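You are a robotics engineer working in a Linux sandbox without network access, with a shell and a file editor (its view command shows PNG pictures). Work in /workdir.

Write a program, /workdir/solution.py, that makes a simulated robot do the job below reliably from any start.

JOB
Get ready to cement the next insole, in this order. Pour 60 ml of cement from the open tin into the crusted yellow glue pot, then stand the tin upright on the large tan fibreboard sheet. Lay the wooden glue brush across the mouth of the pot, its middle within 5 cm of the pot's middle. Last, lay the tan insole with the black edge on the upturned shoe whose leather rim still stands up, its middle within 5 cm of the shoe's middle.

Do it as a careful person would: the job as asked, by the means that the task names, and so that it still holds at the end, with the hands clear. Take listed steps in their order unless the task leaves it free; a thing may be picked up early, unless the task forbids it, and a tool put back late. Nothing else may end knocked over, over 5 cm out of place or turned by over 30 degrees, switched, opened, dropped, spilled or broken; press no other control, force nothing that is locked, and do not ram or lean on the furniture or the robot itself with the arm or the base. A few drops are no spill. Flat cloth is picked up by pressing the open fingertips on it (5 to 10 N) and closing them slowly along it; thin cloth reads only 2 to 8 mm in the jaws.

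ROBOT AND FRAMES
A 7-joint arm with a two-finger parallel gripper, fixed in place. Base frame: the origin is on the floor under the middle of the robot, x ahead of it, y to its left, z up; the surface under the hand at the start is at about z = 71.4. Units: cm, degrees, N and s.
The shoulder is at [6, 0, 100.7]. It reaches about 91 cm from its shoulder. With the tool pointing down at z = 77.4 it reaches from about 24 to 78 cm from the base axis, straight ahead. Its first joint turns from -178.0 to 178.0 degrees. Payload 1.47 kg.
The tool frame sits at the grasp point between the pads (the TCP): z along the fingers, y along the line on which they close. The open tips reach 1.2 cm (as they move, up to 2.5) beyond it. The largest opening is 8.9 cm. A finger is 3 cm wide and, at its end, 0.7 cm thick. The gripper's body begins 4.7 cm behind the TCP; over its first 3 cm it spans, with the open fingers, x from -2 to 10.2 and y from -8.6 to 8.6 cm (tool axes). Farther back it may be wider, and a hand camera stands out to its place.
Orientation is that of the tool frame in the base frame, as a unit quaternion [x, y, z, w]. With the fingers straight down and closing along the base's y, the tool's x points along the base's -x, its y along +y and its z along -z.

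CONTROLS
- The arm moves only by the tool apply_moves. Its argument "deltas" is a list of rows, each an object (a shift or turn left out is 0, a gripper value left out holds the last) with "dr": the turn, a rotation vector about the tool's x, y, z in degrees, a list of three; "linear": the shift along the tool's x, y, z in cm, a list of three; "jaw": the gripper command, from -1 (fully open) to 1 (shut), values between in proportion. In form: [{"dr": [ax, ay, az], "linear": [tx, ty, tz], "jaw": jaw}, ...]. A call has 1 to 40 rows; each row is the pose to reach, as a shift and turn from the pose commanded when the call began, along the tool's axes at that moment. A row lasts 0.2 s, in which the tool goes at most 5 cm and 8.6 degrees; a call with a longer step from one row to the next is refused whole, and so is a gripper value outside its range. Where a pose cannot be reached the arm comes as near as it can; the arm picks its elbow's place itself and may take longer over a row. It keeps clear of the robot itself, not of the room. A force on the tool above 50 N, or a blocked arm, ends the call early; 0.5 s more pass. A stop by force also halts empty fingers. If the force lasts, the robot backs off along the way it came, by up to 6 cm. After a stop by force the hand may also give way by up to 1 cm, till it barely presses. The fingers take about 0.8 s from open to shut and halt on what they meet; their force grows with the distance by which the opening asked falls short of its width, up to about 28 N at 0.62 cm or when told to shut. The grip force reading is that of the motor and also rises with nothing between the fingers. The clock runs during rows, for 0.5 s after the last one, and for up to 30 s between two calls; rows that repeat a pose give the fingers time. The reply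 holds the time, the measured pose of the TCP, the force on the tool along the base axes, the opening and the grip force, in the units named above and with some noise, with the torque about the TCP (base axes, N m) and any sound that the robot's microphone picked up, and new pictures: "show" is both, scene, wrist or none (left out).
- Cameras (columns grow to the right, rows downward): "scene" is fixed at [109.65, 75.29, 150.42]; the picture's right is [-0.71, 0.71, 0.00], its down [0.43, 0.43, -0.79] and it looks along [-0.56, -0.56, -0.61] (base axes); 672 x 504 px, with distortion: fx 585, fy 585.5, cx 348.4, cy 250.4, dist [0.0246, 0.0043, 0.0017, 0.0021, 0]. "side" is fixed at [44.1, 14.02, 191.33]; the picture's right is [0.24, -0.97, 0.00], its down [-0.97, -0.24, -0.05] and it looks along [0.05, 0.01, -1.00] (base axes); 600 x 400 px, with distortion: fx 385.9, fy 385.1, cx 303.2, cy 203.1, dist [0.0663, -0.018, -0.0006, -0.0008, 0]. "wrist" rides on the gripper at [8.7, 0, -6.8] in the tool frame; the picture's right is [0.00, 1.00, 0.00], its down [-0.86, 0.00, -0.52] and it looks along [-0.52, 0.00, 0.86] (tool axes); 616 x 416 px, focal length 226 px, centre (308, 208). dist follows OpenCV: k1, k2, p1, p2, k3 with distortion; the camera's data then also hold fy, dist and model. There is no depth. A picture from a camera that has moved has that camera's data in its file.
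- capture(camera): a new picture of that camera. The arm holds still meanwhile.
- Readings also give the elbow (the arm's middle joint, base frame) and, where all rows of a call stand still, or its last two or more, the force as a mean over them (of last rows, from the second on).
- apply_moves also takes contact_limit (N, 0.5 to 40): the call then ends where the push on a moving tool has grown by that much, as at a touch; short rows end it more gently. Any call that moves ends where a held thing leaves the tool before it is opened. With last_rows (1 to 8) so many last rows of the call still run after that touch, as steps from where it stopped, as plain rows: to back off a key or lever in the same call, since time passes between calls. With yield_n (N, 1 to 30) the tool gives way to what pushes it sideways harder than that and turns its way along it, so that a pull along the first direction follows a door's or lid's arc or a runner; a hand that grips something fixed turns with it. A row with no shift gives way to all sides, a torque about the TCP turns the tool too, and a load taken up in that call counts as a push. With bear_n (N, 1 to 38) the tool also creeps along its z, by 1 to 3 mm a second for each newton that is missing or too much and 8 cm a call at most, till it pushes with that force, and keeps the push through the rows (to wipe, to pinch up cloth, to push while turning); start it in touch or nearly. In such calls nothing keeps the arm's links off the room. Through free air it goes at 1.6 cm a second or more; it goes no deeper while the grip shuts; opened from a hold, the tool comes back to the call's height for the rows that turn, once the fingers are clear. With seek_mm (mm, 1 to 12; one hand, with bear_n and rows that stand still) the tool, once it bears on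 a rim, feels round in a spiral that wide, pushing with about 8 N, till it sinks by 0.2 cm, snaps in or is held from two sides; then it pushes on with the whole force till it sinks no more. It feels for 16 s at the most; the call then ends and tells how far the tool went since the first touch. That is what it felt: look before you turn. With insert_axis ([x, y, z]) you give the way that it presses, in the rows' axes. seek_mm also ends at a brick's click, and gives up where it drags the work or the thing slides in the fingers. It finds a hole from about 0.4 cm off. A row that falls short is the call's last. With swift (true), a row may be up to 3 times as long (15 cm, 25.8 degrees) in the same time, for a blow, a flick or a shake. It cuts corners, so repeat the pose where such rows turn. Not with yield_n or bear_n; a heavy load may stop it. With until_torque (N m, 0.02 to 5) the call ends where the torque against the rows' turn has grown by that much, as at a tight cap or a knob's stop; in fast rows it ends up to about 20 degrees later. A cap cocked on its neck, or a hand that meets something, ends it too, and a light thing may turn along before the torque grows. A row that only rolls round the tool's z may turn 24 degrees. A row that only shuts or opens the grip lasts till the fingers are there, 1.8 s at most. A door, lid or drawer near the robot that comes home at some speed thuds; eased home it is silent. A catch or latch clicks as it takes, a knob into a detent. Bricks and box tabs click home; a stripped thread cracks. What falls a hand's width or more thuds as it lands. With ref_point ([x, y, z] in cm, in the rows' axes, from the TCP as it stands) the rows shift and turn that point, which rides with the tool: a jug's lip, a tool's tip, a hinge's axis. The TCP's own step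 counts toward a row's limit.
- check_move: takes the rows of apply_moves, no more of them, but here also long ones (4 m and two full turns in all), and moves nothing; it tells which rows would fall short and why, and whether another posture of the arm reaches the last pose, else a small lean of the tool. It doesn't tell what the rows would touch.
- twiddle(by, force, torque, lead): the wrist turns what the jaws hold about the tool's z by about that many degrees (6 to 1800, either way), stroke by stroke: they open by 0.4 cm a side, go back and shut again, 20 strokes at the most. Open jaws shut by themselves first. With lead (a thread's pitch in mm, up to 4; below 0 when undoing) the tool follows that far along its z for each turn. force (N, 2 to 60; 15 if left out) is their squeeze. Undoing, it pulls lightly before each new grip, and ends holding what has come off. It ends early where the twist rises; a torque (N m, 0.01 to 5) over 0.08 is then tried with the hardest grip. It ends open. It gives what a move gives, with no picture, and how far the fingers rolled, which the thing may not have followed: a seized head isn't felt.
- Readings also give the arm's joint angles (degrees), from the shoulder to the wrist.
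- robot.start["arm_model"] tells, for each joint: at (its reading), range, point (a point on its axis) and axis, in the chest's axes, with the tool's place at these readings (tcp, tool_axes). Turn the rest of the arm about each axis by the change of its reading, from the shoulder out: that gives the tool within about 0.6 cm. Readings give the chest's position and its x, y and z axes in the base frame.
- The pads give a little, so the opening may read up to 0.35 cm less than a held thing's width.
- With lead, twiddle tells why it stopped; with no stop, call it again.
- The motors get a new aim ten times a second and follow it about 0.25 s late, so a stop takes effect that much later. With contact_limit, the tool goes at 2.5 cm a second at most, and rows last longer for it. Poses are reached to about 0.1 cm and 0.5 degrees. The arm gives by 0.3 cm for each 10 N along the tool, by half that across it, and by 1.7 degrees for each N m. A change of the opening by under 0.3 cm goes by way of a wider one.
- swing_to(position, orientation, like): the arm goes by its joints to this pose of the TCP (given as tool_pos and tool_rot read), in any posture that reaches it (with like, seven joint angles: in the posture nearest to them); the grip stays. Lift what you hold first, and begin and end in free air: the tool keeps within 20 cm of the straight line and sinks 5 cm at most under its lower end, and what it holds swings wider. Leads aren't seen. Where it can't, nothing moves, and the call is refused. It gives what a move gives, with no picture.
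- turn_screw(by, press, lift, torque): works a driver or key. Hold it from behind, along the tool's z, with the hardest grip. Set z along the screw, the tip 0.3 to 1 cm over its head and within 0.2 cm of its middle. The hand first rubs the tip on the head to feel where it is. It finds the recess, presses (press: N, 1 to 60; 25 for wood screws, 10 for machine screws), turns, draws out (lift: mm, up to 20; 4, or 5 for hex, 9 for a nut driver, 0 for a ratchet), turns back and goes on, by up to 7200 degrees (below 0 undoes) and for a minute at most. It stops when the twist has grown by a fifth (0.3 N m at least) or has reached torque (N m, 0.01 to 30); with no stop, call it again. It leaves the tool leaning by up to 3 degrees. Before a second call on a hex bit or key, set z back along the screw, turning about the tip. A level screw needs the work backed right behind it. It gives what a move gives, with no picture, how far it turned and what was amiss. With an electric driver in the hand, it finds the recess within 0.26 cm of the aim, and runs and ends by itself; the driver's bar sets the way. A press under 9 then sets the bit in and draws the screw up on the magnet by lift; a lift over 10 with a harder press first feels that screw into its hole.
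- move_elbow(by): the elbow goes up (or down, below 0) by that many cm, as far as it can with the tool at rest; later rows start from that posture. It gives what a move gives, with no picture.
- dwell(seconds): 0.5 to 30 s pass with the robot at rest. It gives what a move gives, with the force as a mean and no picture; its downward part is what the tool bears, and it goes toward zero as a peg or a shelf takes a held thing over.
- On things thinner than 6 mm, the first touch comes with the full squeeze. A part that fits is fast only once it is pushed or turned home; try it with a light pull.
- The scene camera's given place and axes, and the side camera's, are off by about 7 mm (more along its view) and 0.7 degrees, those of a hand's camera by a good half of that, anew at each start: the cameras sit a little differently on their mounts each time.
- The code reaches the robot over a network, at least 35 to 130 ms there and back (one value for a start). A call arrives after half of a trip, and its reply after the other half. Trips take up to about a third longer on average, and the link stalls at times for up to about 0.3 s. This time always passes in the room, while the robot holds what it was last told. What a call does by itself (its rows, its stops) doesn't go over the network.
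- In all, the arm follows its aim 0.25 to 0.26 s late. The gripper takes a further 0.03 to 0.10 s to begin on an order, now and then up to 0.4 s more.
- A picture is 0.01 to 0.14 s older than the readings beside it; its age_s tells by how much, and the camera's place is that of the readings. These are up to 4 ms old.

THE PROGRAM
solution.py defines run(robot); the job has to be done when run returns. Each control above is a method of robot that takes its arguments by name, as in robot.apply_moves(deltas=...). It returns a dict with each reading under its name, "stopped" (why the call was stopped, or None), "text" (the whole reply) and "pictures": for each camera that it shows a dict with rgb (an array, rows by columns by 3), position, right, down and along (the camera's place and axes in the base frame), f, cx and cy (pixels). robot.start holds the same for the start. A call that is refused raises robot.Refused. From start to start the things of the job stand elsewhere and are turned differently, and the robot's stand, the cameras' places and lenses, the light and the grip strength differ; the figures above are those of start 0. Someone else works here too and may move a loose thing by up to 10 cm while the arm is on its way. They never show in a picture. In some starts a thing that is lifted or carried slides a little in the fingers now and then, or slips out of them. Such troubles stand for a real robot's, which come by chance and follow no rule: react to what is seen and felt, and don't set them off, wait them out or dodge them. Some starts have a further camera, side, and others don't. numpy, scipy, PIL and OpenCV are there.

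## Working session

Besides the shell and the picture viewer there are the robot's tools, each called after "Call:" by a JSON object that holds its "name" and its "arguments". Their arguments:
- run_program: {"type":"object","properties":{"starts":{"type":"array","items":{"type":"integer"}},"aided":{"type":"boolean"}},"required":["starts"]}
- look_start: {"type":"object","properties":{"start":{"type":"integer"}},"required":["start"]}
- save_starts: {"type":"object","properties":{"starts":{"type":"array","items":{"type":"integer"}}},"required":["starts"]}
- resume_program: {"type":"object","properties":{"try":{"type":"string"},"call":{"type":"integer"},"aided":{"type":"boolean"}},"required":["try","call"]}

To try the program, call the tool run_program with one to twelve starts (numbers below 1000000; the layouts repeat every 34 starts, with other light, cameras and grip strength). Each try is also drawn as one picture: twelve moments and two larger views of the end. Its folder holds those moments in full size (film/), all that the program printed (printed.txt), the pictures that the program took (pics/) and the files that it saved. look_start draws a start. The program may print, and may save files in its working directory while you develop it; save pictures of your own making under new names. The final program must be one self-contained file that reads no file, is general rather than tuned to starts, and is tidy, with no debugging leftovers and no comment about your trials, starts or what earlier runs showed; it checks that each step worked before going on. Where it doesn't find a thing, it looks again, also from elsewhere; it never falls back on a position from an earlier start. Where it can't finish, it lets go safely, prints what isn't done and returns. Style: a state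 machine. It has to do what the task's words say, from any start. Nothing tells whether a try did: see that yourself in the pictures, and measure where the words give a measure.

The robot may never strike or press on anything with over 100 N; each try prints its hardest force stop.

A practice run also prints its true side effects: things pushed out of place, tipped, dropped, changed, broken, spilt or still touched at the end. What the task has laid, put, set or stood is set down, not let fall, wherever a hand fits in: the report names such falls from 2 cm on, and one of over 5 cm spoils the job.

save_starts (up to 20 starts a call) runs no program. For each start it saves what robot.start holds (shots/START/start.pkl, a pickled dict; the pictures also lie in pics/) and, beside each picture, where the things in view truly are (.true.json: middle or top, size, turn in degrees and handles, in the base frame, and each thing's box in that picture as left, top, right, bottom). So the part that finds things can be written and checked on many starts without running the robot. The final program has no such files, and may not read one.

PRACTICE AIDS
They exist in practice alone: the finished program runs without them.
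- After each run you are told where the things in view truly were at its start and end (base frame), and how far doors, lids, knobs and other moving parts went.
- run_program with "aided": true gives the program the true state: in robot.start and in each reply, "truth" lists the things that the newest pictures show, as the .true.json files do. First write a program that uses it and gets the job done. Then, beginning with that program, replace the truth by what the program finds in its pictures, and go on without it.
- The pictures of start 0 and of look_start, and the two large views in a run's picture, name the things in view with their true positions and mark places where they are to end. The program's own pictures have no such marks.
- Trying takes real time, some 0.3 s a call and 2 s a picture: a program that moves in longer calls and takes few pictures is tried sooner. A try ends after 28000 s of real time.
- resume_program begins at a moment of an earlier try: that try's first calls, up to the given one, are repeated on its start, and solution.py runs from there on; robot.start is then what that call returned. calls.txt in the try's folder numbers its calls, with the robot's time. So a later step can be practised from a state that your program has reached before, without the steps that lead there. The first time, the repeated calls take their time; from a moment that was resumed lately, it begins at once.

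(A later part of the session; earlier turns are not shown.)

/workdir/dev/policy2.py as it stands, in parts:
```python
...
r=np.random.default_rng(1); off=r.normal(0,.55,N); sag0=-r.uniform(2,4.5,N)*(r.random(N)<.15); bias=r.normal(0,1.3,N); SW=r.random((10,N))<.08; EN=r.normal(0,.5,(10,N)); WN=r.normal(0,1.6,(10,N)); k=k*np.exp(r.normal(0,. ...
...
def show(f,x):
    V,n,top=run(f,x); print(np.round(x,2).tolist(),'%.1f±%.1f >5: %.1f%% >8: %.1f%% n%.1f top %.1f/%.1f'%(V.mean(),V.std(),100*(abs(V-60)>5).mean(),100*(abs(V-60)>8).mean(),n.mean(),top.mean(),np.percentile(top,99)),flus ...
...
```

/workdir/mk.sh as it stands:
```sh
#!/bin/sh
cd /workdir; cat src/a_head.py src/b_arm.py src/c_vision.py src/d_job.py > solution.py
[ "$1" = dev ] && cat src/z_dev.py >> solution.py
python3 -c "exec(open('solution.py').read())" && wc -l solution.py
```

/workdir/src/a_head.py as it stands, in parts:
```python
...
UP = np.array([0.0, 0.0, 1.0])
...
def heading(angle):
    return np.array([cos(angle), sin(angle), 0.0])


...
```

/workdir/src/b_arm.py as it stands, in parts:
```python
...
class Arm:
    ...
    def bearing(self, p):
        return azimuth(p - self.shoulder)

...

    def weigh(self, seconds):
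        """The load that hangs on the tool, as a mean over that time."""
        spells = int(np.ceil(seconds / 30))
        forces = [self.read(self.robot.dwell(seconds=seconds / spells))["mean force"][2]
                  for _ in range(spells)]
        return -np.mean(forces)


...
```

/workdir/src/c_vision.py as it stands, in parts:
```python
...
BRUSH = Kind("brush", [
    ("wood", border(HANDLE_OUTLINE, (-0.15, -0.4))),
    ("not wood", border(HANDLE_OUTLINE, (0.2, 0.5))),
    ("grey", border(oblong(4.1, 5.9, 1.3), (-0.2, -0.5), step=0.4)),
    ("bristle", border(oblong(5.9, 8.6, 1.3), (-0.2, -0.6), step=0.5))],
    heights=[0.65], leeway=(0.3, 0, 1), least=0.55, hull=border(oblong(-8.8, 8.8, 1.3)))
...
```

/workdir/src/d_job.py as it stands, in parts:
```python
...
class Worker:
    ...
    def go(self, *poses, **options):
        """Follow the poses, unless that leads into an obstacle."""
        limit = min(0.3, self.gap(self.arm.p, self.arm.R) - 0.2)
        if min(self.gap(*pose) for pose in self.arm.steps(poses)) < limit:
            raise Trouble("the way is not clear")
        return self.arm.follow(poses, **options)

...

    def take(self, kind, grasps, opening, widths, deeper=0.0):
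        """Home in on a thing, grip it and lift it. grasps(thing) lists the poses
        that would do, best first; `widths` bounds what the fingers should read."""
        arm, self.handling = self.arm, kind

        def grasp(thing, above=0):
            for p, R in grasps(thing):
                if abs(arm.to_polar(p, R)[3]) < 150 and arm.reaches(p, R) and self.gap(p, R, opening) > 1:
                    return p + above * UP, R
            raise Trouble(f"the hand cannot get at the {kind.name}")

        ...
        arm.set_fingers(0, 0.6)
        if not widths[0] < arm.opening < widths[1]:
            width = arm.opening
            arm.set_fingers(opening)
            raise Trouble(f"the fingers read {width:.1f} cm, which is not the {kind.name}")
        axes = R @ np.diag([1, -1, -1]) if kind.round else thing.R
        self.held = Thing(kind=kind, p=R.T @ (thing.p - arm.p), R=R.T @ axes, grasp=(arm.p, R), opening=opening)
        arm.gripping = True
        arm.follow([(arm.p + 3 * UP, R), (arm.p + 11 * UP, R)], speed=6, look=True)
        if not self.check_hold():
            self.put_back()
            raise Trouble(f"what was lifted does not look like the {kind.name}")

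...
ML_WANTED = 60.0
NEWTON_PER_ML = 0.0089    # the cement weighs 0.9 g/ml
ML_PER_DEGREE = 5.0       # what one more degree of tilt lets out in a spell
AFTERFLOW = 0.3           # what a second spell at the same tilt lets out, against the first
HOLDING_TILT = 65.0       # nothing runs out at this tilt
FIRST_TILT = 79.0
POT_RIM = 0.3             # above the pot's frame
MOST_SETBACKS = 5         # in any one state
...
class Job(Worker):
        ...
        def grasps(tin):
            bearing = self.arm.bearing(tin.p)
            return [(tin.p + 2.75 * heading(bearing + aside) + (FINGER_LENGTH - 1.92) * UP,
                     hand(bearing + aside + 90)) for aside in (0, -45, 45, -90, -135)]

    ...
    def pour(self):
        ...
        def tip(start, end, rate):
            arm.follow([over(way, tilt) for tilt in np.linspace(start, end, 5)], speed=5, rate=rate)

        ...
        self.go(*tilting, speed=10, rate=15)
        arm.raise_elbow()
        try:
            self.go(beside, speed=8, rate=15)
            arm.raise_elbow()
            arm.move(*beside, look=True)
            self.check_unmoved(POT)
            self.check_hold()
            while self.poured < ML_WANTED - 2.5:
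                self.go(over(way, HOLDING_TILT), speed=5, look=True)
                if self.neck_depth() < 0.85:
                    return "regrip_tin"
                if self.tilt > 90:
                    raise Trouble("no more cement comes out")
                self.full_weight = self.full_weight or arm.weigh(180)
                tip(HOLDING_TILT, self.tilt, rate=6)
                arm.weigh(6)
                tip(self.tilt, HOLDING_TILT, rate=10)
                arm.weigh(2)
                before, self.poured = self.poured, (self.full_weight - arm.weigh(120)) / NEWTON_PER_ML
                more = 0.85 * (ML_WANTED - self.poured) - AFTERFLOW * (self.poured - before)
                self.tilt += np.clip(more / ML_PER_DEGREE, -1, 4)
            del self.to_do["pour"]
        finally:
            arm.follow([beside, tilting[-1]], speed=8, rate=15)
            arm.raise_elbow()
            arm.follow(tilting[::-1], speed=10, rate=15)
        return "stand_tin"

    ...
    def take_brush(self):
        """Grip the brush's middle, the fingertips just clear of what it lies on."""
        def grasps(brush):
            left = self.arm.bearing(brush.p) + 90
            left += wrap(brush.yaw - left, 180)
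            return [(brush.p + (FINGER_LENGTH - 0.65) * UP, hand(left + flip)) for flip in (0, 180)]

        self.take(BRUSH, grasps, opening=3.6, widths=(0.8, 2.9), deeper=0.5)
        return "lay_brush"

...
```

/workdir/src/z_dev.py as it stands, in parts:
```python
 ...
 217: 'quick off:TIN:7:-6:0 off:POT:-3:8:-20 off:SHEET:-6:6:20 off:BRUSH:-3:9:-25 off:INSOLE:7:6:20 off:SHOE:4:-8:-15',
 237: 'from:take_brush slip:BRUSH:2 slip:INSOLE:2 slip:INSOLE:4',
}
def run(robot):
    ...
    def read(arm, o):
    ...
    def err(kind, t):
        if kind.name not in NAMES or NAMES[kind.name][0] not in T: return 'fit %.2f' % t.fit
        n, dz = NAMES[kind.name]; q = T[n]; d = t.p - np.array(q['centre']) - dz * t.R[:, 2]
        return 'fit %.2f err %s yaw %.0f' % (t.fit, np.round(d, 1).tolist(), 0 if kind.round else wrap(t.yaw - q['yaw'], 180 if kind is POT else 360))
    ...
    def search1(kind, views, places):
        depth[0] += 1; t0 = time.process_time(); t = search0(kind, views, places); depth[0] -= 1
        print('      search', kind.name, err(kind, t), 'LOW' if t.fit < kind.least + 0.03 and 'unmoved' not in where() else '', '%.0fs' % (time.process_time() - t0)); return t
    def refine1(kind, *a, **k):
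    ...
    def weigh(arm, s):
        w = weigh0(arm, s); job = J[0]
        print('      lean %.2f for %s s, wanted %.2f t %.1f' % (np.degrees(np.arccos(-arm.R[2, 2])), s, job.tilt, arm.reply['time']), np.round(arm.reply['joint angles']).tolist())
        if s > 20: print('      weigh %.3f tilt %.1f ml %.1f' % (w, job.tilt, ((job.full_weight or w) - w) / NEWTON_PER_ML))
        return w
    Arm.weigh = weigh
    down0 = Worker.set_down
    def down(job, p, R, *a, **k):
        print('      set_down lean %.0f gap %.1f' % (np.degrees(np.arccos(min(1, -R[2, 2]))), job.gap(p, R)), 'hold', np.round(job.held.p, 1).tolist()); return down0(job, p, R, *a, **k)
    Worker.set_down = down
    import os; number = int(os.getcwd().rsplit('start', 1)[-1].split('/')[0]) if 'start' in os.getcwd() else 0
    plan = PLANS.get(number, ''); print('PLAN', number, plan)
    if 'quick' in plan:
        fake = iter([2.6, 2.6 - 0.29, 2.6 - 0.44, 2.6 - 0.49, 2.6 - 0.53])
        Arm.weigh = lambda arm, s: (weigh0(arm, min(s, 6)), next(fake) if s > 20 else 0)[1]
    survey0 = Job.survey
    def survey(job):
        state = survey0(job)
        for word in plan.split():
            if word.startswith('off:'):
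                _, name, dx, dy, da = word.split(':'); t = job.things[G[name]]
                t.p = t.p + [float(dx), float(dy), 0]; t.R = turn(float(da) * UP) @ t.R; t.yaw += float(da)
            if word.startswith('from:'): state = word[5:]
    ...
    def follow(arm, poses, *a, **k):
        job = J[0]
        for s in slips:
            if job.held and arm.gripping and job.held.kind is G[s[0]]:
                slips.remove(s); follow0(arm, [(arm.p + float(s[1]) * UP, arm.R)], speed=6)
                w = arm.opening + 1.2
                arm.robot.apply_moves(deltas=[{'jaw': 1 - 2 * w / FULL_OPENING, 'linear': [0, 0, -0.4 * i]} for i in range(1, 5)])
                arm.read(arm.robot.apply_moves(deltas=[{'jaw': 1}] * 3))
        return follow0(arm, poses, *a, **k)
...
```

```bash
cd /workdir; cat > dev/policy3.py <<'E'
exec(open('/workdir/dev/policy2.py').read().split("if __name__")[0])
k=k*np.exp(r.normal(0,.15,N)); off=off+r.normal(0,.4,N)
def C(x):
    t,most,a,over,stop,c,c0=x; t=np.full(N,t); P=np.zeros(N)
    while 1:
        sec=np.clip((60-P)/a-over,0,most)
        P,got=yield t,sec,stop; t=t+c*sec+c0
show(C,differential_evolution(cost,[(77,81),(3,14),(2,8),(0,3),(55,60),(0,.4),(0,1.5)],args=(C,),maxiter=25,popsize=8,seed=0,polish=False).x)
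for x in [(79,8,4,1,58,.2,.3),(79,8,4,1,58,.15,.5),(79.5,8,4,1,58,.15,.4),(79.5,8,4,1,58,.2,.2),(79.5,8,4,0,58,.2,0),(79.5,8,5,0,58,.2,.3),(79.5,8,5,0,57.5,.2,.3),(80,7,5,0,57.5,.2,.3),(80,7,5,0.5,58,.2,.3)]: show(C,x)
E
time OMP_NUM_THREADS=1 python3 dev/policy3.py;  cat /tmp/o1.txt /tmp/o2.txt | grep "<<<\|brush\|sheet\|rror"
```

```text
[80.82, 9.02, 4.29, 0.72, 58.76, 0.1, 0.05] 59.9±2.0 >5: 1.6% >8: 0.0% n4.7 top 82.6/85.3
[79.0, 8.0, 4.0, 1.0, 58.0, 0.2, 0.3] 60.1±2.5 >5: 4.4% >8: 0.6% n4.2 top 83.5/87.3
[79.0, 8.0, 4.0, 1.0, 58.0, 0.15, 0.5] 60.1±2.5 >5: 4.6% >8: 0.4% n4.4 top 83.5/87.4
[79.5, 8.0, 4.0, 1.0, 58.0, 0.15, 0.4] 59.9±2.4 >5: 3.0% >8: 0.3% n4.3 top 83.4/87.1
[79.5, 8.0, 4.0, 1.0, 58.0, 0.2, 0.2] 59.9±2.4 >5: 4.4% >8: 0.7% n4.1 top 83.4/87.2
[79.5, 8.0, 4.0, 0.0, 58.0, 0.2, 0.0] 60.6±2.6 >5: 5.1% >8: 1.2% n3.8 top 83.0/86.7
[79.5, 8.0, 5.0, 0.0, 58.0, 0.2, 0.3] 60.9±2.7 >5: 6.1% >8: 1.6% n3.7 top 83.5/87.4
[79.5, 8.0, 5.0, 0.0, 57.5, 0.2, 0.3] 60.5±2.7 >5: 6.0% >8: 1.4% n3.6 top 83.5/87.4
[80.0, 7.0, 5.0, 0.0, 57.5, 0.2, 0.3] 60.7±2.8 >5: 6.9% >8: 1.8% n3.5 top 83.6/87.3
[80.0, 7.0, 5.0, 0.5, 58.0, 0.2, 0.3] 60.4±2.4 >5: 4.1% >8: 0.6% n3.9 top 83.7/87.3
end brush          n  8 fit 0.81 min 0.79 (least 0.55) false max 0.59  err 0.11 max 0.2 yaw 0 
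far brush          n  8 fit 0.87 min 0.86 (least 0.55) false max 0.68  err 0.08 max 0.2 yaw 0 
hold brush         n 24 fit 0.67 min 0.57 (least 0.33) false max 0.00  err 0.73 max 1.3 yaw 0 
lay_brush pot      n  8 fit 0.74 min 0.67 (least 0.45) false max 0.37  err 0.12 max 0.2 yaw 3 
near brush         n  8 fit 0.80 min 0.75 (least 0.55) false max 0.65  err 0.10 max 0.2 yaw 1 
stand_tin sheet    n  8 fit 0.79 min 0.67 (least 0.62) false max 0.76  err 0.25 max 1.0 yaw 1 
survey brush       n  8 fit 0.80 min 0.77 (least 0.55) false max 0.62  err 0.15 max 0.2 yaw 0 
survey sheet       n  8 fit 0.76 min 0.72 (least 0.62) false max 0.73  err 0.27 max 0.4 yaw 1 
real	0m37.764s
user	0m27.778s
sys	0m0.083s
```

```bash
cd /workdir; cat > dev/policy4.py <<'E'
exec(open('/workdir/dev/policy2.py').read().split("if __name__")[0])
k=k*np.exp(r.normal(0,.15,N)); off=off+r.normal(0,.4,N)
def C(x):
    t,most,a,over,stop,c,c0=x; t=np.full(N,t); P=np.zeros(N)
    while 1:
        sec=np.clip((60-P)/a-over,0.5,most)
        P,got=yield t,sec,stop; t=t+c*sec+c0*(got<1.5)
for x in [(80.5,9,4.3,.7,58.5,.12,0),(80.5,9,4.3,.7,58.5,.12,.5),(80,9,4,1,58.5,.15,.5),(80,9,4,1,58,.15,.5),(80,8,5,0,58,.15,.5),(80,8,5,0,58.5,.15,.5),(80.5,8,5,0,58,.13,.5)]: show(C,x)
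E
OMP_NUM_THREADS=1 python3 dev/policy4.py; cat /tmp/o2.txt
```

```text
[80.5, 9.0, 4.3, 0.7, 58.5, 0.12, 0.0] 59.8±2.2 >5: 2.7% >8: 0.0% n4.8 top 82.5/85.3
[80.5, 9.0, 4.3, 0.7, 58.5, 0.12, 0.5] 60.1±2.3 >5: 2.7% >8: 0.1% n4.7 top 82.7/86.1
[80.0, 9.0, 4.0, 1.0, 58.5, 0.15, 0.5] 60.1±2.3 >5: 3.0% >8: 0.3% n4.7 top 82.8/86.5
[80.0, 9.0, 4.0, 1.0, 58.0, 0.15, 0.5] 59.7±2.3 >5: 2.7% >8: 0.3% n4.6 top 82.8/86.4
[80.0, 8.0, 5.0, 0.0, 58.0, 0.15, 0.5] 59.9±2.3 >5: 2.7% >8: 0.3% n4.5 top 82.7/86.3
[80.0, 8.0, 5.0, 0.0, 58.5, 0.15, 0.5] 60.3±2.3 >5: 3.0% >8: 0.3% n4.6 top 82.7/86.4
[80.5, 8.0, 5.0, 0.0, 58.0, 0.13, 0.5] 59.9±2.3 >5: 3.0% >8: 0.2% n4.3 top 82.7/86.2
```

```bash
cd /workdir; python3 - <<'E'
s=open('src/d_job.py').read()
s=s.replace('''ML_PER_DEGREE = 5.0       # what one more degree of tilt lets out in a spell
AFTERFLOW = 0.3           # what a second spell at the same tilt lets out, against the first
HOLDING_TILT = 65.0       # nothing runs out at this tilt
FIRST_TILT = 79.0
''','''FASTEST_FLOW = 5.0        # ml/s; spells are timed for this, so they err on the short side
HOLDING_TILT = 65.0       # nothing runs out at this tilt
FIRST_TILT = 80.0
TILT_PER_SECOND = 0.15    # of pouring; makes up for part of the fall in the tin's level
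''')
s=s.replace("while self.poured < ML_WANTED - 2.5:","while self.poured < ML_WANTED - 2:")
s=s.replace('''                tip(HOLDING_TILT, self.tilt, rate=6)
                arm.weigh(6)
                tip(self.tilt, HOLDING_TILT, rate=10)
                arm.weigh(2)
''','''                seconds = np.clip((ML_WANTED - self.poured) / FASTEST_FLOW, 0.5, 8)
                tip(HOLDING_TILT, self.tilt, rate=6)
                arm.wait(seconds)
                tip(self.tilt, HOLDING_TILT, rate=10)
                arm.wait(2)
''')
s=s.replace('''                more = 0.85 * (ML_WANTED - self.poured) - AFTERFLOW * (self.poured - before)
                self.tilt += np.clip(more / ML_PER_DEGREE, -1, 4)
''','''                self.tilt += TILT_PER_SECOND * seconds + (0.5 if self.poured < before + 1.5 else 0)
''')
s=s.replace('''    def take(self, kind, grasps, opening, widths, deeper=0.0):
        """Home in on a thing, grip it and lift it. grasps(thing) lists the poses
        that would do, best first; `widths` bounds what the fingers should read."""''','''    def take(self, kind, grasps, opening, widths, deeper=0.0, inward=0.0):
        """Home in on a thing, grip it and lift it, `inward` cm away from the bench's
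        near edge. grasps(thing) lists the poses that would do, best first; `widths`
        bounds what the fingers should read."""''')
s=s.replace('''        arm.follow([(arm.p + 3 * UP, R), (arm.p + 11 * UP, R)], speed=6, look=True)
''','''        within = arm.p + inward * heading(arm.bearing(arm.p))
        self.go((arm.p + UP, R), (within + 6 * UP, R), (within + 11 * UP, R), speed=6, look=True)
''')
s=s.replace("widths=(0.8, 2.9), deeper=0.5)","widths=(0.8, 2.9), deeper=0.5, inward=5)")
open('src/d_job.py','w').write(s)
s=open('src/b_arm.py').read()
s=s.replace('''    def weigh(self, seconds):
        """The load that hangs on the tool, as a mean over that time."""
        spells = int(np.ceil(seconds / 30))
        forces = [self.read(self.robot.dwell(seconds=seconds / spells))["mean force"][2]
                  for _ in range(spells)]
        return -np.mean(forces)
''','''    def wait(self, seconds):
        return self.read(self.robot.dwell(seconds=float(seconds)))

    def weigh(self, seconds):
        """The load that hangs on the tool, as a mean over that time."""
        return -np.mean([self.wait(30)["mean force"][2] for _ in range(seconds // 30)])
''')
open('src/b_arm.py','w').write(s)
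s=open('src/z_dev.py').read()
s=s.replace("Arm.weigh = lambda arm, s: (weigh0(arm, min(s, 6)), next(fake) if s > 20 else 0)[1]","Arm.weigh = lambda arm, s: next(fake)")
s=s.replace("fake = iter([2.6, 2.6 - 0.29, 2.6 - 0.44, 2.6 - 0.49, 2.6 - 0.53])","fake = iter([2.6, 2.6 - 0.33, 2.6 - 0.46, 2.6 - 0.53])")
s=s.replace("""        print('      lean %.2f for %s s, wanted %.2f t %.1f' % (np.degrees(np.arccos(-arm.R[2, 2])), s, job.tilt, arm.reply['time']), np.round(arm.reply['joint angles']).tolist())
""","")
s=s.replace("weigh %.3f tilt %.1f ml %.1f' % (w, job.tilt, ((job.full_weight or w) - w) / NEWTON_PER_ML))","weigh %.3f tilt %.1f ml %.1f grip %.1f' % (w, job.tilt, ((job.full_weight or w) - w) / NEWTON_PER_ML, arm.reply['gripper_force']))")
s=s.replace(""" 237: 'from""",""" 305: 'from:take_brush slip:BRUSH:3 until:take_insole', 306: 'from:take_brush slip:BRUSH:6 until:take_insole', 307: 'from:take_brush slip:BRUSH:10 until:take_insole', 315: 'from:take_brush slip:BRUSH:8 until:take_insole',
 237: 'from""")
s=s.replace("follow0(arm, [(arm.p + float(s[1]) * UP, arm.R)], speed=6)","h = float(s[1]); z = [arm.p[2]] + [q[0][2] for q in poses]; pts = np.array([arm.p] + [q[0] for q in poses]); follow0(arm, [(arm.p + UP, arm.R), (np.array([np.interp(z[0] + h, z, c) for c in pts.T]), arm.R)], speed=6)")
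s=s.replace("print('      search', kind.name, err(kind, t),","len(places) > 10 and print('      search', kind.name, err(kind, t),")
open('src/z_dev.py','w').write(s)
E
./mk.sh dev; cat /tmp/o2.txt | grep "<<<\|rror\|survey"
```

```text
1152 solution.py
survey brush       n 10 fit 0.74 min 0.64 (least 0.55) false max 0.58  err 0.11 max 0.2 yaw 0 
survey insole      n 10 fit 0.60 min 0.51 (least 0.46) false max 0.49  err 0.39 max 0.5 yaw 1 
survey post        n 10 fit 0.68 min 0.60 (least 0.50) false max 0.00  err 0.17 max 0.4 yaw 0 
survey pot         n 10 fit 0.69 min 0.64 (least 0.45) false max 0.28  err 0.18 max 0.3 yaw 2 
survey sheet       n 10 fit 0.83 min 0.69 (least 0.62) false max 0.68  err 0.19 max 0.3 yaw 1 
survey shoe        n 10 fit 0.53 min 0.48 (least 0.43) false max 0.41  err 0.18 max 0.4 yaw 1 
survey tin         n 10 fit 0.56 min 0.53 (least 0.41) false max 0.31  err 0.10 max 0.2 yaw 0 
```

Call:
{"name": "run_program", "arguments": {"starts": [141,146,168,139,305,306,307,315], "aided": true}}

```text
start 141: the program ran to its end; ended at 832 s after 95 calls; force stops 0; side effects: none; picture: runs/025_start141/film.png
truly, at the start (base frame, cm): cement tin middle [53.7, -18.0, 77.5], turned 0.0 degrees; yellow glue pot middle [52.5, 43.3, 75.3], turned -120.0 degrees; tan fibreboard sheet middle [54.5, 60.6, 72.1], turned -90.0 degrees; glue brush middle [45.9, 9.4, 72.4], turned -90.0 degrees; leather-backed tan insole middle [61.6, 15.0, 75.3], turned -75.0 degrees; cemented black shoe middle [85.0, -2.0, 78.4], turned 90.0 degrees; left stove knob middle [20.7, -28.9, 81.5], turned to 0.0 degrees (shut 0.0, open 150.0); fibreboard chip middle [53.1, -1.6, 72.1], turned -90.0 degrees; fibreboard sliver middle [56.7,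 4.9, 72.1], turned -90.0 degrees; lasting pincers middle [64.7, -6.9, 72.7], turned 82.0 degrees; short fibreboard strip middle [61.7, 4.3, 72.1], turned -90.0 degrees; curved fibreboard strip middle [50.3, 15.4, 72.2], turned -90.0 degrees; lasting pincers handle middle [66.1, -5.7, 72.6], turned to 3.9 degrees (shut 0.0, open 32.0); packet of tacks middle [58.8, 12.0, 72.3], turned -62.0 degrees
truly, at the end (base frame, cm): cement tin middle [52.6, 58.1, 77.7], turned -108.0 degrees; yellow glue pot middle [52.5, 43.3, 75.3], turned -120.0 degrees; tan fibreboard sheet middle [54.5, 60.6, 72.1], turned -90.0 degrees; glue brush middle [51.7, 44.2, 79.0], turned -52.0 degrees; leather-backed tan insole middle [84.8, -2.3, 84.2], turned 91.0 degrees; cemented black shoe middle [85.0, -2.0, 78.4], turned 90.0 degrees; cemented shoe right side margin middle [81.1, 3.1, 83.8], turned to 71.8 degrees (shut 0.0, open 72.0); cemented shoe right waist margin middle [82.6, -3.9, 83.6], turned to 69.7 degrees (shut 0.0, open 72.0); cemented shoe right quarter margin middle [82.2, -10.4, 83.6], turned to 72.0 degrees (shut 0.0, open 72.0); cemented shoe right toe margin middle [81.7, 9.0, 83.9], turned to 72.0 degrees (shut 0.0, open 72.0); cemented shoe left waist margin middle [88.3, -3.9, 83.6], turned to 72.0 degrees (shut 0.0, open 72.0); cemented shoe right heel corner margin middle [82.6, -14.5, 83.6], turned to 71.6 degrees (shut 0.0, open 72.0); cemented shoe left side margin middle [89.2, 3.1, 83.8], turned to 72.8 degrees (shut 0.0, open 72.0); cemented shoe left quarter margin middle [88.0, -10.4, 83.6], turned to 72.0 degrees (shut 0.0, open 72.0); cemented shoe toe tip margin middle [84.7, 11.9, 83.9], turned to 72.0 degrees (shut 0.0, open 72.0); cemented shoe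 left toe margin middle [87.8, 9.0, 83.9], turned to 71.5 degrees (shut 0.0, open 72.0)
truly, parts that move: left stove knob turns from 0 (shut) to 150 (open) degrees: 0 at the start, 0 to 0 on the way, 0 at the end; lasting pincers handle turns from 0 (shut) to 32 (open) degrees: 3.9 at the start, 3.9 to 3.9 on the way, 3.9 at the end; lighter button slides from 0 (shut) to 4 (open) mm: -0 at the start, -0 to -0 on the way, -0 at the end; cemented shoe right side margin turns from 0 (shut) to 72 (open) degrees: 72 at the start, 71.8 to 72 on the way, 71.8 at the end; tack pulling nippers handle turns from 0 (shut) to 32 (open) degrees: 4 at the start, 4 to 4 on the way, 4 at the end; cemented shoe right heel corner margin turns from 0 (shut) to 72 (open) degrees: 72 at the start, 71.6 to 72 on the way, 71.6 at the end; cemented shoe right quarter margin turns from 0 (shut) to 72 (open) degrees: 72 at the start, 72 to 72 on the way, 72 at the end; cemented shoe heel back margin turns from 0 (shut) to 72 (open) degrees: 72 at the start, 72 to 72 on the way, 72 at the end

start 146: the program ran to its end; ended at 1102 s after 115 calls; force stops 0; side effects: none; picture: runs/025_start146/film.png
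truly, at the start (base frame, cm): cement tin middle [44.0, -13.6, 77.6], turned 173.0 degrees; yellow glue pot middle [47.5, 48.3, 75.3], turned -120.0 degrees; tan fibreboard sheet middle [49.5, 65.6, 72.1], turned -90.0 degrees; glue brush middle [40.9, 14.4, 72.4], turned -90.0 degrees; leather-backed tan insole middle [56.6, 20.0, 75.3], turned -75.0 degrees; cemented black shoe middle [80.0, 3.0, 78.4], turned 90.0 degrees; fibreboard chip middle [48.1, 3.4, 72.1], turned -90.0 degrees; left stove knob middle [15.7, -23.9, 81.5], turned to 0.0 degrees (shut 0.0, open 150.0); lasting pincers middle [59.7, -1.9, 72.7], turned 82.0 degrees; lasting pincers handle middle [61.1, -0.7, 72.6], turned to 3.9 degrees (shut 0.0, open 32.0); fibreboard sliver middle [51.7, 9.9, 72.1], turned -90.0 degrees; tack pulling nippers middle [53.0, -28.8, 72.7], turned 95.0 degrees; tack pulling nippers handle middle [54.2, -27.3, 72.6], turned to 4.0 degrees (shut 0.0, open 32.0)
truly, at the end (base frame, cm): cement tin middle [47.6, 62.9, 77.7], turned 70.0 degrees; yellow glue pot middle [47.5, 48.3, 75.3], turned -120.0 degrees; tan fibreboard sheet middle [49.5, 65.6, 72.1], turned -90.0 degrees; glue brush middle [46.8, 49.2, 79.0], turned -52.0 degrees; leather-backed tan insole middle [79.8, 2.8, 84.2], turned 90.0 degrees; cemented black shoe middle [80.0, 3.0, 78.4], turned 90.0 degrees; cemented shoe right side margin middle [76.1, 8.1, 83.8], turned to 72.1 degrees (shut 0.0, open 72.0); cemented shoe right waist margin middle [77.6, 1.1, 83.6], turned to 69.4 degrees (shut 0.0, open 72.0); cemented shoe right quarter margin middle [77.2, -5.4, 83.6], turned to 72.0 degrees (shut 0.0, open 72.0); cemented shoe right toe margin middle [76.7, 14.0, 83.9], turned to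 72.0 degrees (shut 0.0, open 72.0); cemented shoe right heel corner margin middle [77.6, -9.5, 83.6], turned to 72.2 degrees (shut 0.0, open 72.0); cemented shoe left waist margin middle [83.3, 1.1, 83.6], turned to 72.0 degrees (shut 0.0, open 72.0); cemented shoe left quarter margin middle [83.0, -5.4, 83.6], turned to 72.0 degrees (shut 0.0, open 72.0); cemented shoe left side margin middle [84.2, 8.1, 83.8], turned to 72.0 degrees (shut 0.0, open 72.0); cemented shoe heel back margin middle [80.0, -11.0, 83.6], turned to 72.0 degrees (shut 0.0, open 72.0); cemented shoe toe tip margin middle [79.7, 16.9, 83.9], turned to 72.0 degrees (shut 0.0, open 72.0)
truly, parts that move: left stove knob turns from 0 (shut) to 150 (open) degrees: 0 at the start, 0 to 0 on the way, 0 at the end; lasting pincers handle turns from 0 (shut) to 32 (open) degrees: 3.9 at the start, 3.7 to 3.9 on the way, 3.7 at the end; tack pulling nippers handle turns from 0 (shut) to 32 (open) degrees: 4 at the start, 4 to 4 on the way, 4 at the end; cemented shoe right quarter margin turns from 0 (shut) to 72 (open) degrees: 72 at the start, 72 to 72 on the way, 72 at the end; cemented shoe right heel corner margin turns from 0 (shut) to 72 (open) degrees: 72 at the start, 72 to 72.2 on the way, 72.2 at the end; lighter button slides from 0 (shut) to 4 (open) mm: -0 at the start, -0 to -0 on the way, -0 at the end; cemented shoe right side margin turns from 0 (shut) to 72 (open) degrees: 72 at the start, 72 to 72.1 on the way, 72.1 at the end; cemented shoe right waist margin turns from 0 (shut) to 72 (open) degrees: 72 at the start, 69.4 to 72 on the way, 69.4 at the end

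start 168: the program ran to its end; ended at 960 s after 135 calls; force stops 0; side effects: none; picture: runs/025_start168/film.png
truly, at the start (base frame, cm): cement tin middle [47.2, -14.7, 77.5], turned 4.0 degrees; yellow glue pot middle [47.4, 43.3, 75.3], turned -120.0 degrees; tan fibreboard sheet middle [49.5, 60.6, 72.1], turned -90.0 degrees; glue brush middle [40.9, 9.4, 72.4], turned -90.0 degrees; leather-backed tan insole middle [56.6, 15.0, 75.3], turned -75.0 degrees; cemented black shoe middle [80.0, -2.0, 78.4], turned 90.0 degrees; fibreboard chip middle [48.1, -1.6, 72.1], turned -90.0 degrees; fibreboard sliver middle [51.7, 4.9, 72.1], turned -90.0 degrees; curved fibreboard strip middle [45.3, 15.4, 72.2], turned -90.0 degrees; short fibreboard strip middle [56.7, 4.3, 72.1], turned -90.0 degrees; packet of tacks middle [53.8, 12.0, 72.3], turned -62.0 degrees; plain tan insole middle [57.9, 15.7, 74.3], turned -102.0 degrees
truly, at the end (base frame, cm): cement tin middle [49.6, 60.2, 77.7], turned -54.0 degrees; yellow glue pot middle [47.4, 43.3, 75.3], turned -120.0 degrees; tan fibreboard sheet middle [49.5, 60.6, 72.1], turned -90.0 degrees; glue brush middle [46.6, 44.3, 79.0], turned -49.0 degrees; leather-backed tan insole middle [80.3, -1.9, 84.9], turned 86.0 degrees; cemented black shoe middle [80.0, -2.0, 78.4], turned 90.0 degrees; cemented shoe right side margin middle [76.1, 3.1, 83.8], turned to 71.0 degrees (shut 0.0, open 72.0); cemented shoe right waist margin middle [77.6, -3.9, 83.6], turned to 69.6 degrees (shut 0.0, open 72.0); cemented shoe right quarter margin middle [77.2, -10.4, 83.6], turned to 71.9 degrees (shut 0.0, open 72.0); cemented shoe right toe margin middle [76.7, 9.0, 83.9], turned to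 72.0 degrees (shut 0.0, open 72.0); cemented shoe left waist margin middle [83.3, -3.9, 83.6], turned to 72.0 degrees (shut 0.0, open 72.0); cemented shoe right heel corner margin middle [77.6, -14.5, 83.6], turned to 71.1 degrees (shut 0.0, open 72.0); cemented shoe left side margin middle [84.1, 3.1, 83.8], turned to 71.0 degrees (shut 0.0, open 72.0); cemented shoe left quarter margin middle [83.0, -10.4, 83.6], turned to 72.0 degrees (shut 0.0, open 72.0); cemented shoe toe tip margin middle [79.7, 12.0, 83.9], turned to 72.0 degrees (shut 0.0, open 72.0); cemented shoe left toe margin middle [82.8, 9.0, 83.9], turned to 71.2 degrees (shut 0.0, open 72.0)
truly, parts that move: lasting pincers handle turns from 0 (shut) to 32 (open) degrees: 3.9 at the start, 3.9 to 6.2 on the way, 5.4 at the end; lighter button slides from 0 (shut) to 4 (open) mm: -0 at the start, -0 to -0 on the way, -0 at the end; cemented shoe right side margin turns from 0 (shut) to 72 (open) degrees: 72 at the start, 66.6 to 72 on the way, 71 at the end; cemented shoe right waist margin turns from 0 (shut) to 72 (open) degrees: 72 at the start, 69.6 to 72 on the way, 69.6 at the end; left stove knob turns from 0 (shut) to 150 (open) degrees: 0 at the start, 0 to 0 on the way, 0 at the end; tack pulling nippers handle turns from 0 (shut) to 32 (open) degrees: 4 at the start, 4 to 4 on the way, 4 at the end; cemented shoe right heel corner margin turns from 0 (shut) to 72 (open) degrees: 72 at the start, 71.1 to 72 on the way, 71.1 at the end; cemented shoe right quarter margin turns from 0 (shut) to 72 (open) degrees: 72 at the start, 71.9 to 72 on the way, 71.9 at the end

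start 139: the program ran to its end; ended at 958 s after 108 calls; force stops 0; side effects: none; picture: runs/025_start139/film.png
truly, at the start (base frame, cm): cement tin middle [50.8, -4.7, 77.5], turned 78.0 degrees; yellow glue pot middle [52.5, 48.3, 75.3], turned -120.0 degrees; tan fibreboard sheet middle [54.5, 65.6, 72.1], turned -90.0 degrees; glue brush middle [45.9, 14.4, 72.4], turned -90.0 degrees; leather-backed tan insole middle [61.6, 20.0, 75.3], turned -75.0 degrees; cemented black shoe middle [85.0, 3.0, 78.4], turned 90.0 degrees
truly, at the end (base frame, cm): cement tin middle [52.4, 62.6, 77.7], turned -43.0 degrees; yellow glue pot middle [52.5, 48.3, 75.3], turned -120.0 degrees; tan fibreboard sheet middle [54.5, 65.6, 72.1], turned -90.0 degrees; glue brush middle [51.6, 49.5, 79.0], turned -49.0 degrees; leather-backed tan insole middle [85.3, 2.8, 84.9], turned 88.0 degrees; cemented black shoe middle [85.0, 3.0, 78.4], turned 90.0 degrees; cemented shoe right side margin middle [81.1, 8.1, 83.8], turned to 72.8 degrees (shut 0.0, open 72.0); cemented shoe right waist margin middle [82.6, 1.1, 83.6], turned to 71.3 degrees (shut 0.0, open 72.0); cemented shoe right quarter margin middle [82.2, -5.4, 83.6], turned to 71.4 degrees (shut 0.0, open 72.0); cemented shoe right toe margin middle [81.7, 14.0, 83.9], turned to 72.0 degrees (shut 0.0, open 72.0); cemented shoe right heel corner margin middle [82.6, -9.5, 83.6], turned to 72.0 degrees (shut 0.0, open 72.0); cemented shoe left waist margin middle [88.3, 1.1, 83.6], turned to 72.0 degrees (shut 0.0, open 72.0); cemented shoe left side margin middle [89.2, 8.1, 83.8], turned to 72.2 degrees (shut 0.0, open 72.0); cemented shoe left quarter margin middle [88.0, -5.4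, 83.6], turned to 72.0 degrees (shut 0.0, open 72.0); cemented shoe heel back margin middle [85.0, -11.0, 83.6], turned to 72.0 degrees (shut 0.0, open 72.0); cemented shoe toe tip margin middle [84.7, 16.9, 83.9], turned to 72.0 degrees (shut 0.0, open 72.0)
truly, parts that move: lighter button slides from 0 (shut) to 4 (open) mm: -0 at the start, -0 to -0 on the way, -0 at the end; lasting pincers handle turns from 0 (shut) to 32 (open) degrees: 3.9 at the start, 3.9 to 3.9 on the way, 3.9 at the end; left stove knob turns from 0 (shut) to 150 (open) degrees: 0 at the start, 0 to 0 on the way, 0 at the end; tack pulling nippers handle turns from 0 (shut) to 32 (open) degrees: 4 at the start, 4 to 4 on the way, 4 at the end; cemented shoe right quarter margin turns from 0 (shut) to 72 (open) degrees: 72 at the start, 71.4 to 72 on the way, 71.4 at the end; cemented shoe right heel corner margin turns from 0 (shut) to 72 (open) degrees: 72 at the start, 72 to 72 on the way, 72 at the end; cemented shoe right waist margin turns from 0 (shut) to 72 (open) degrees: 72 at the start, 71.3 to 72 on the way, 71.3 at the end; cemented shoe right side margin turns from 0 (shut) to 72 (open) degrees: 72 at the start, 72 to 72.8 on the way, 72.8 at the end

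start 305: the program ran to its end; ended at 137 s after 38 calls; force stops 0; side effects: none; picture: runs/025_start305/film.png
truly, at the start (base frame, cm): cement tin middle [54.9, 9.1, 77.5], turned -101.0 degrees; yellow glue pot middle [13.5, 53.5, 75.3], turned -75.0 degrees; tan fibreboard sheet middle [2.7, 67.3, 72.1], turned -45.0 degrees; glue brush middle [32.9, 24.9, 72.4], turned -45.0 degrees; leather-backed tan insole middle [40.0, 40.1, 75.3], turned -30.0 degrees; cemented black shoe middle [68.5, 44.6, 78.4], turned 135.0 degrees; curved fibreboard strip middle [31.7, 32.3, 72.2], turned -45.0 degrees; fibreboard sliver middle [43.7, 29.4, 72.1], turned -45.0 degrees; fibreboard chip middle [45.7, 22.3, 72.1], turned -45.0 degrees; packet of tacks middle [40.1, 36.0, 72.3], turned -17.0 degrees; plain tan insole middle [40.5, 41.4, 74.3], turned -57.0 degrees; short fibreboard strip middle [47.6, 32.5, 72.1], turned -45.0 degrees; bent red copper wire middle [28.9, 42.4, 72.3], turned -44.0 degrees; black 28 cm right-foot rubber sole middle [39.1, 46.5, 74.6], turned 9.0 degrees; wide fibreboard strip middle [37.8, 40.3, 72.1], turned -45.0 degrees; lasting pincers middle [57.7, 26.8, 72.7], turned 127.0 degrees
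truly, at the end (base frame, cm): cement tin middle [54.9, 9.1, 77.5], turned -101.0 degrees; yellow glue pot middle [13.5, 53.5, 75.3], turned -75.0 degrees; tan fibreboard sheet middle [2.7, 67.3, 72.1], turned -45.0 degrees; glue brush middle [12.0, 53.7, 79.0], turned -8.0 degrees; leather-backed tan insole middle [40.0, 40.1, 75.3], turned -30.0 degrees; cemented black shoe middle [68.5, 44.6, 78.4], turned 135.0 degrees; red wire end middle [15.8, 45.7, 72.1], turned -45.0 degrees; blue lighter middle [21.4, 44.8, 72.5], turned -25.0 degrees; lighter button middle [24.2, 42.8, 72.6], slid to -0.0 (shut 0.0, open 0.4); clear plastic bag middle [22.3, 53.8, 73.2]; bent red copper wire middle [28.9, 42.4, 72.3], turned -44.0 degrees; curved fibreboard strip middle [31.7, 32.3, 72.2], turned -45.0 degrees; black 28 cm right-foot rubber sole middle [39.1, 46.5, 74.6], turned 9.0 degrees; taupe leather offcut middle [25.0, 64.1, 72.2], turned -45.0 degrees; black 28 cm right-foot rubber sole middle [38.2, 48.9, 73.0], turned 11.0 degrees; wide fibreboard strip middle [37.8, 40.3, 72.1], turned -45.0 degrees
truly, parts that move: lighter button slides from 0 (shut) to 4 (open) mm: -0 at the start, -0 to -0 on the way, -0 at the end; cemented shoe right side margin turns from 0 (shut) to 72 (open) degrees: 72 at the start, 72 to 72 on the way, 72 at the end; lasting pincers handle turns from 0 (shut) to 32 (open) degrees: 3.9 at the start, 3.9 to 3.9 on the way, 3.9 at the end; left stove knob turns from 0 (shut) to 150 (open) degrees: 0 at the start, 0 to 0 on the way, 0 at the end; tack pulling nippers handle turns from 0 (shut) to 32 (open) degrees: 4 at the start, 4 to 4 on the way, 4 at the end

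start 306: the program ran to its end; ended at 121 s after 35 calls; force stops 0; side effects: none; picture: runs/025_start306/film.png
truly, at the start (base frame, cm): cement tin middle [45.3, -17.8, 77.5], turned 23.0 degrees; yellow glue pot middle [47.5, 38.3, 75.3], turned -120.0 degrees; tan fibreboard sheet middle [49.5, 55.6, 72.1], turned -90.0 degrees; glue brush middle [40.9, 4.4, 72.4], turned -90.0 degrees; leather-backed tan insole middle [56.6, 10.0, 75.3], turned -75.0 degrees; cemented black shoe middle [80.0, -7.0, 78.4], turned 90.0 degrees; red wire end middle [43.5, 31.1, 72.1], turned -90.0 degrees; blue lighter middle [46.8, 26.5, 72.5], turned -70.0 degrees; lighter button middle [47.4, 23.1, 72.6], slid to -0.0 (shut 0.0, open 0.4); clear plastic bag middle [53.9, 32.2, 73.2]; bent red copper wire middle [50.4, 19.5, 72.3], turned -89.0 degrees; curved fibreboard strip middle [45.3, 10.4, 72.2], turned -90.0 degrees
truly, at the end (base frame, cm): cement tin middle [45.3, -17.8, 77.5], turned 23.0 degrees; yellow glue pot middle [47.3, 38.3, 75.3], turned -120.0 degrees; tan fibreboard sheet middle [49.5, 55.6, 72.1], turned -90.0 degrees; glue brush middle [46.1, 39.5, 79.0], turned -47.0 degrees; leather-backed tan insole middle [56.6, 10.0, 75.3], turned -75.0 degrees; cemented black shoe middle [80.0, -7.0, 78.4], turned 90.0 degrees; red wire end middle [43.5, 31.1, 72.1], turned -90.0 degrees; blue lighter middle [46.8, 26.5, 72.5], turned -70.0 degrees; lighter button middle [47.4, 23.1, 72.6], slid to -0.0 (shut 0.0, open 0.4); clear plastic bag middle [53.8, 32.3, 73.2]; bent red copper wire middle [50.5, 19.5, 72.3], turned -89.0 degrees; curved fibreboard strip middle [45.3, 10.4, 72.2], turned -90.0 degrees; black 28 cm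 right-foot rubber sole middle [60.5, 15.2, 74.6], turned -36.0 degrees; black 28 cm right-foot rubber sole middle [61.6, 17.5, 73.0], turned -34.0 degrees; taupe leather offcut middle [63.0, 37.6, 72.2], turned -90.0 degrees; wide fibreboard strip middle [55.3, 11.7, 72.1], turned -90.0 degrees
truly, parts that move: lighter button slides from 0 (shut) to 4 (open) mm: -0 at the start, -0 to -0 on the way, -0 at the end; lasting pincers handle turns from 0 (shut) to 32 (open) degrees: 3.9 at the start, 3.9 to 3.9 on the way, 3.9 at the end; cemented shoe right side margin turns from 0 (shut) to 72 (open) degrees: 72 at the start, 72 to 72 on the way, 72 at the end; cemented shoe right toe margin turns from 0 (shut) to 72 (open) degrees: 72 at the start, 72 to 72 on the way, 72 at the end; left stove knob turns from 0 (shut) to 150 (open) degrees: 0 at the start, 0 to 0 on the way, 0 at the end; tack pulling nippers handle turns from 0 (shut) to 32 (open) degrees: 4 at the start, 4 to 4 on the way, 4 at the end; cemented shoe right quarter margin turns from 0 (shut) to 72 (open) degrees: 72 at the start, 72 to 72 on the way, 72 at the end; cemented shoe right heel corner margin turns from 0 (shut) to 72 (open) degrees: 72 at the start, 72 to 72 on the way, 72 at the end

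start 307: the program ran to its end; ended at 124 s after 33 calls; force stops 0; side effects: none; picture: runs/025_start307/film.png
truly, at the start (base frame, cm): cement tin middle [45.4, -13.8, 77.5], turned -158.0 degrees; yellow glue pot middle [47.5, 43.3, 75.3], turned -120.0 degrees; tan fibreboard sheet middle [49.5, 60.6, 72.1], turned -90.0 degrees; glue brush middle [40.9, 9.4, 72.4], turned -90.0 degrees; leather-backed tan insole middle [56.6, 15.0, 75.3], turned -75.0 degrees; cemented black shoe middle [80.0, -2.0, 78.4], turned 90.0 degrees; red wire end middle [43.5, 36.1, 72.1], turned -90.0 degrees; blue lighter middle [46.8, 31.5, 72.5], turned -70.0 degrees; lighter button middle [47.4, 28.1, 72.6], slid to -0.0 (shut 0.0, open 0.4); clear plastic bag middle [53.9, 37.2, 73.2]; bent red copper wire middle [50.4, 24.5, 72.3], turned -89.0 degrees; curved fibreboard strip middle [45.3, 15.4, 72.2], turned -90.0 degrees; black 28 cm right-foot rubber sole middle [60.5, 20.2, 74.6], turned -36.0 degrees; black 28 cm right-foot rubber sole middle [61.6, 22.5, 73.0], turned -34.0 degrees; wide fibreboard strip middle [55.3, 16.7, 72.1], turned -90.0 degrees; plain tan insole middle [57.9, 15.6, 74.3], turned -102.0 degrees
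truly, at the end (base frame, cm): cement tin middle [45.4, -13.8, 77.5], turned -158.0 degrees; yellow glue pot middle [47.5, 43.3, 75.3], turned -120.0 degrees; tan fibreboard sheet middle [49.5, 60.6, 72.1], turned -90.0 degrees; glue brush middle [46.5, 44.5, 79.0], turned -49.0 degrees; leather-backed tan insole middle [56.6, 15.0, 75.3], turned -75.0 degrees; cemented black shoe middle [80.0, -2.0, 78.4], turned 90.0 degrees; red wire end middle [43.5, 36.1, 72.1], turned -90.0 degrees; blue lighter middle [46.8, 31.5, 72.5], turned -70.0 degrees; lighter button middle [47.4, 28.1, 72.6], slid to -0.0 (shut 0.0, open 0.4); clear plastic bag middle [53.8, 37.3, 73.2]; bent red copper wire middle [50.5, 24.5, 72.3], turned -89.0 degrees; curved fibreboard strip middle [45.3, 15.3, 72.2], turned -90.0 degrees; black 28 cm right-foot rubber sole middle [60.5, 20.2, 74.6], turned -36.0 degrees; black 28 cm right-foot rubber sole middle [61.6, 22.5, 73.0], turned -34.0 degrees; taupe leather offcut middle [63.0, 42.6, 72.2], turned -90.0 degrees; wide fibreboard strip middle [55.3, 16.7, 72.1], turned -90.0 degrees
truly, parts that move: lighter button slides from 0 (shut) to 4 (open) mm: -0 at the start, -0 to -0 on the way, -0 at the end; cemented shoe right side margin turns from 0 (shut) to 72 (open) degrees: 72 at the start, 72 to 72 on the way, 72 at the end; cemented shoe right toe margin turns from 0 (shut) to 72 (open) degrees: 72 at the start, 72 to 72 on the way, 72 at the end; lasting pincers handle turns from 0 (shut) to 32 (open) degrees: 3.9 at the start, 3.9 to 3.9 on the way, 3.9 at the end; cemented shoe right quarter margin turns from 0 (shut) to 72 (open) degrees: 72 at the start, 72 to 72 on the way, 72 at the end; cemented shoe right heel corner margin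 turns from 0 (shut) to 72 (open) degrees: 72 at the start, 72 to 72 on the way, 72 at the end; cemented shoe right waist margin turns from 0 (shut) to 72 (open) degrees: 72 at the start, 72 to 72 on the way, 72 at the end; left stove knob turns from 0 (shut) to 150 (open) degrees: 0 at the start, 0 to 0 on the way, 0 at the end

start 315: the program ran to its end; ended at 346 s after 98 calls; force stops 0; side effects: none; picture: runs/025_start315/film.png
truly, at the start (base frame, cm): cement tin middle [54.3, 9.1, 77.5], turned 10.0 degrees; yellow glue pot middle [13.5, 53.5, 75.3], turned -75.0 degrees; tan fibreboard sheet middle [2.7, 67.3, 72.1], turned -45.0 degrees; glue brush middle [32.9, 24.9, 72.4], turned -45.0 degrees; leather-backed tan insole middle [40.0, 40.1, 75.3], turned -30.0 degrees; cemented black shoe middle [68.5, 44.6, 78.4], turned 135.0 degrees; fibreboard chip middle [45.7, 22.3, 72.1], turned -45.0 degrees; lasting pincers middle [57.7, 26.8, 72.7], turned 127.0 degrees; fibreboard sliver middle [43.7, 29.4, 72.1], turned -45.0 degrees; lasting pincers handle middle [57.8, 28.6, 72.6], turned to 3.9 degrees (shut 0.0, open 32.0); short fibreboard strip middle [47.6, 32.5, 72.1], turned -45.0 degrees; cemented shoe right side margin middle [62.2, 45.4, 83.8], turned to 72.0 degrees (shut 0.0, open 72.0); cemented shoe right waist margin middle [68.2, 41.6, 83.6], turned to 72.0 degrees (shut 0.0, open 72.0); cemented shoe right quarter margin middle [72.5, 36.6, 83.6], turned to 72.0 degrees (shut 0.0, open 72.0); packet of tacks middle [40.1, 36.0, 72.3], turned -17.0 degrees; plain tan insole middle [40.5, 41.4, 74.3], turned -57.0 degrees
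truly, at the end (base frame, cm): cement tin middle [54.3, 9.1, 77.5], turned 10.0 degrees; yellow glue pot middle [13.5, 53.5, 75.3], turned -75.0 degrees; tan fibreboard sheet middle [2.7, 67.3, 72.1], turned -45.0 degrees; glue brush middle [37.5, 28.6, 73.2], turned -39.0 degrees; leather-backed tan insole middle [40.0, 40.1, 75.3], turned -30.0 degrees; cemented black shoe middle [68.5, 44.6, 78.4], turned 135.0 degrees; curved fibreboard strip middle [31.7, 32.3, 72.2], turned -45.0 degrees; bent red copper wire middle [28.9, 42.4, 72.3], turned -44.0 degrees; lighter button middle [24.2, 42.8, 72.6], slid to -0.0 (shut 0.0, open 0.4); packet of tacks middle [40.1, 36.0, 72.3], turned -17.0 degrees; fibreboard sliver middle [43.7, 29.4, 72.1], turned -45.0 degrees; plain tan insole middle [40.5, 41.4, 74.3], turned -57.0 degrees; blue lighter middle [21.4, 44.8, 72.5], turned -25.0 degrees; wide fibreboard strip middle [37.8, 40.3, 72.1], turned -45.0 degrees; black 28 cm right-foot rubber sole middle [39.1, 46.5, 74.6], turned 9.0 degrees; fibreboard chip middle [45.7, 22.3, 72.1], turned -45.0 degrees
truly, parts that move: lasting pincers handle turns from 0 (shut) to 32 (open) degrees: 3.9 at the start, 3.9 to 3.9 on the way, 3.9 at the end; cemented shoe right side margin turns from 0 (shut) to 72 (open) degrees: 72 at the start, 72 to 72 on the way, 72 at the end; cemented shoe right waist margin turns from 0 (shut) to 72 (open) degrees: 72 at the start, 72 to 72 on the way, 72 at the end; cemented shoe right quarter margin turns from 0 (shut) to 72 (open) degrees: 72 at the start, 72 to 72 on the way, 72 at the end; lighter button slides from 0 (shut) to 4 (open) mm: -0 at the start, -0 to -0 on the way, -0 at the end; left stove knob turns from 0 (shut)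 to 150 (open) degrees: 0 at the start, 0 to 0 on the way, 0 at the end; tack pulling nippers handle turns from 0 (shut) to 32 (open) degrees: 4 at the start, 4 to 4 on the way, 4 at the end
```

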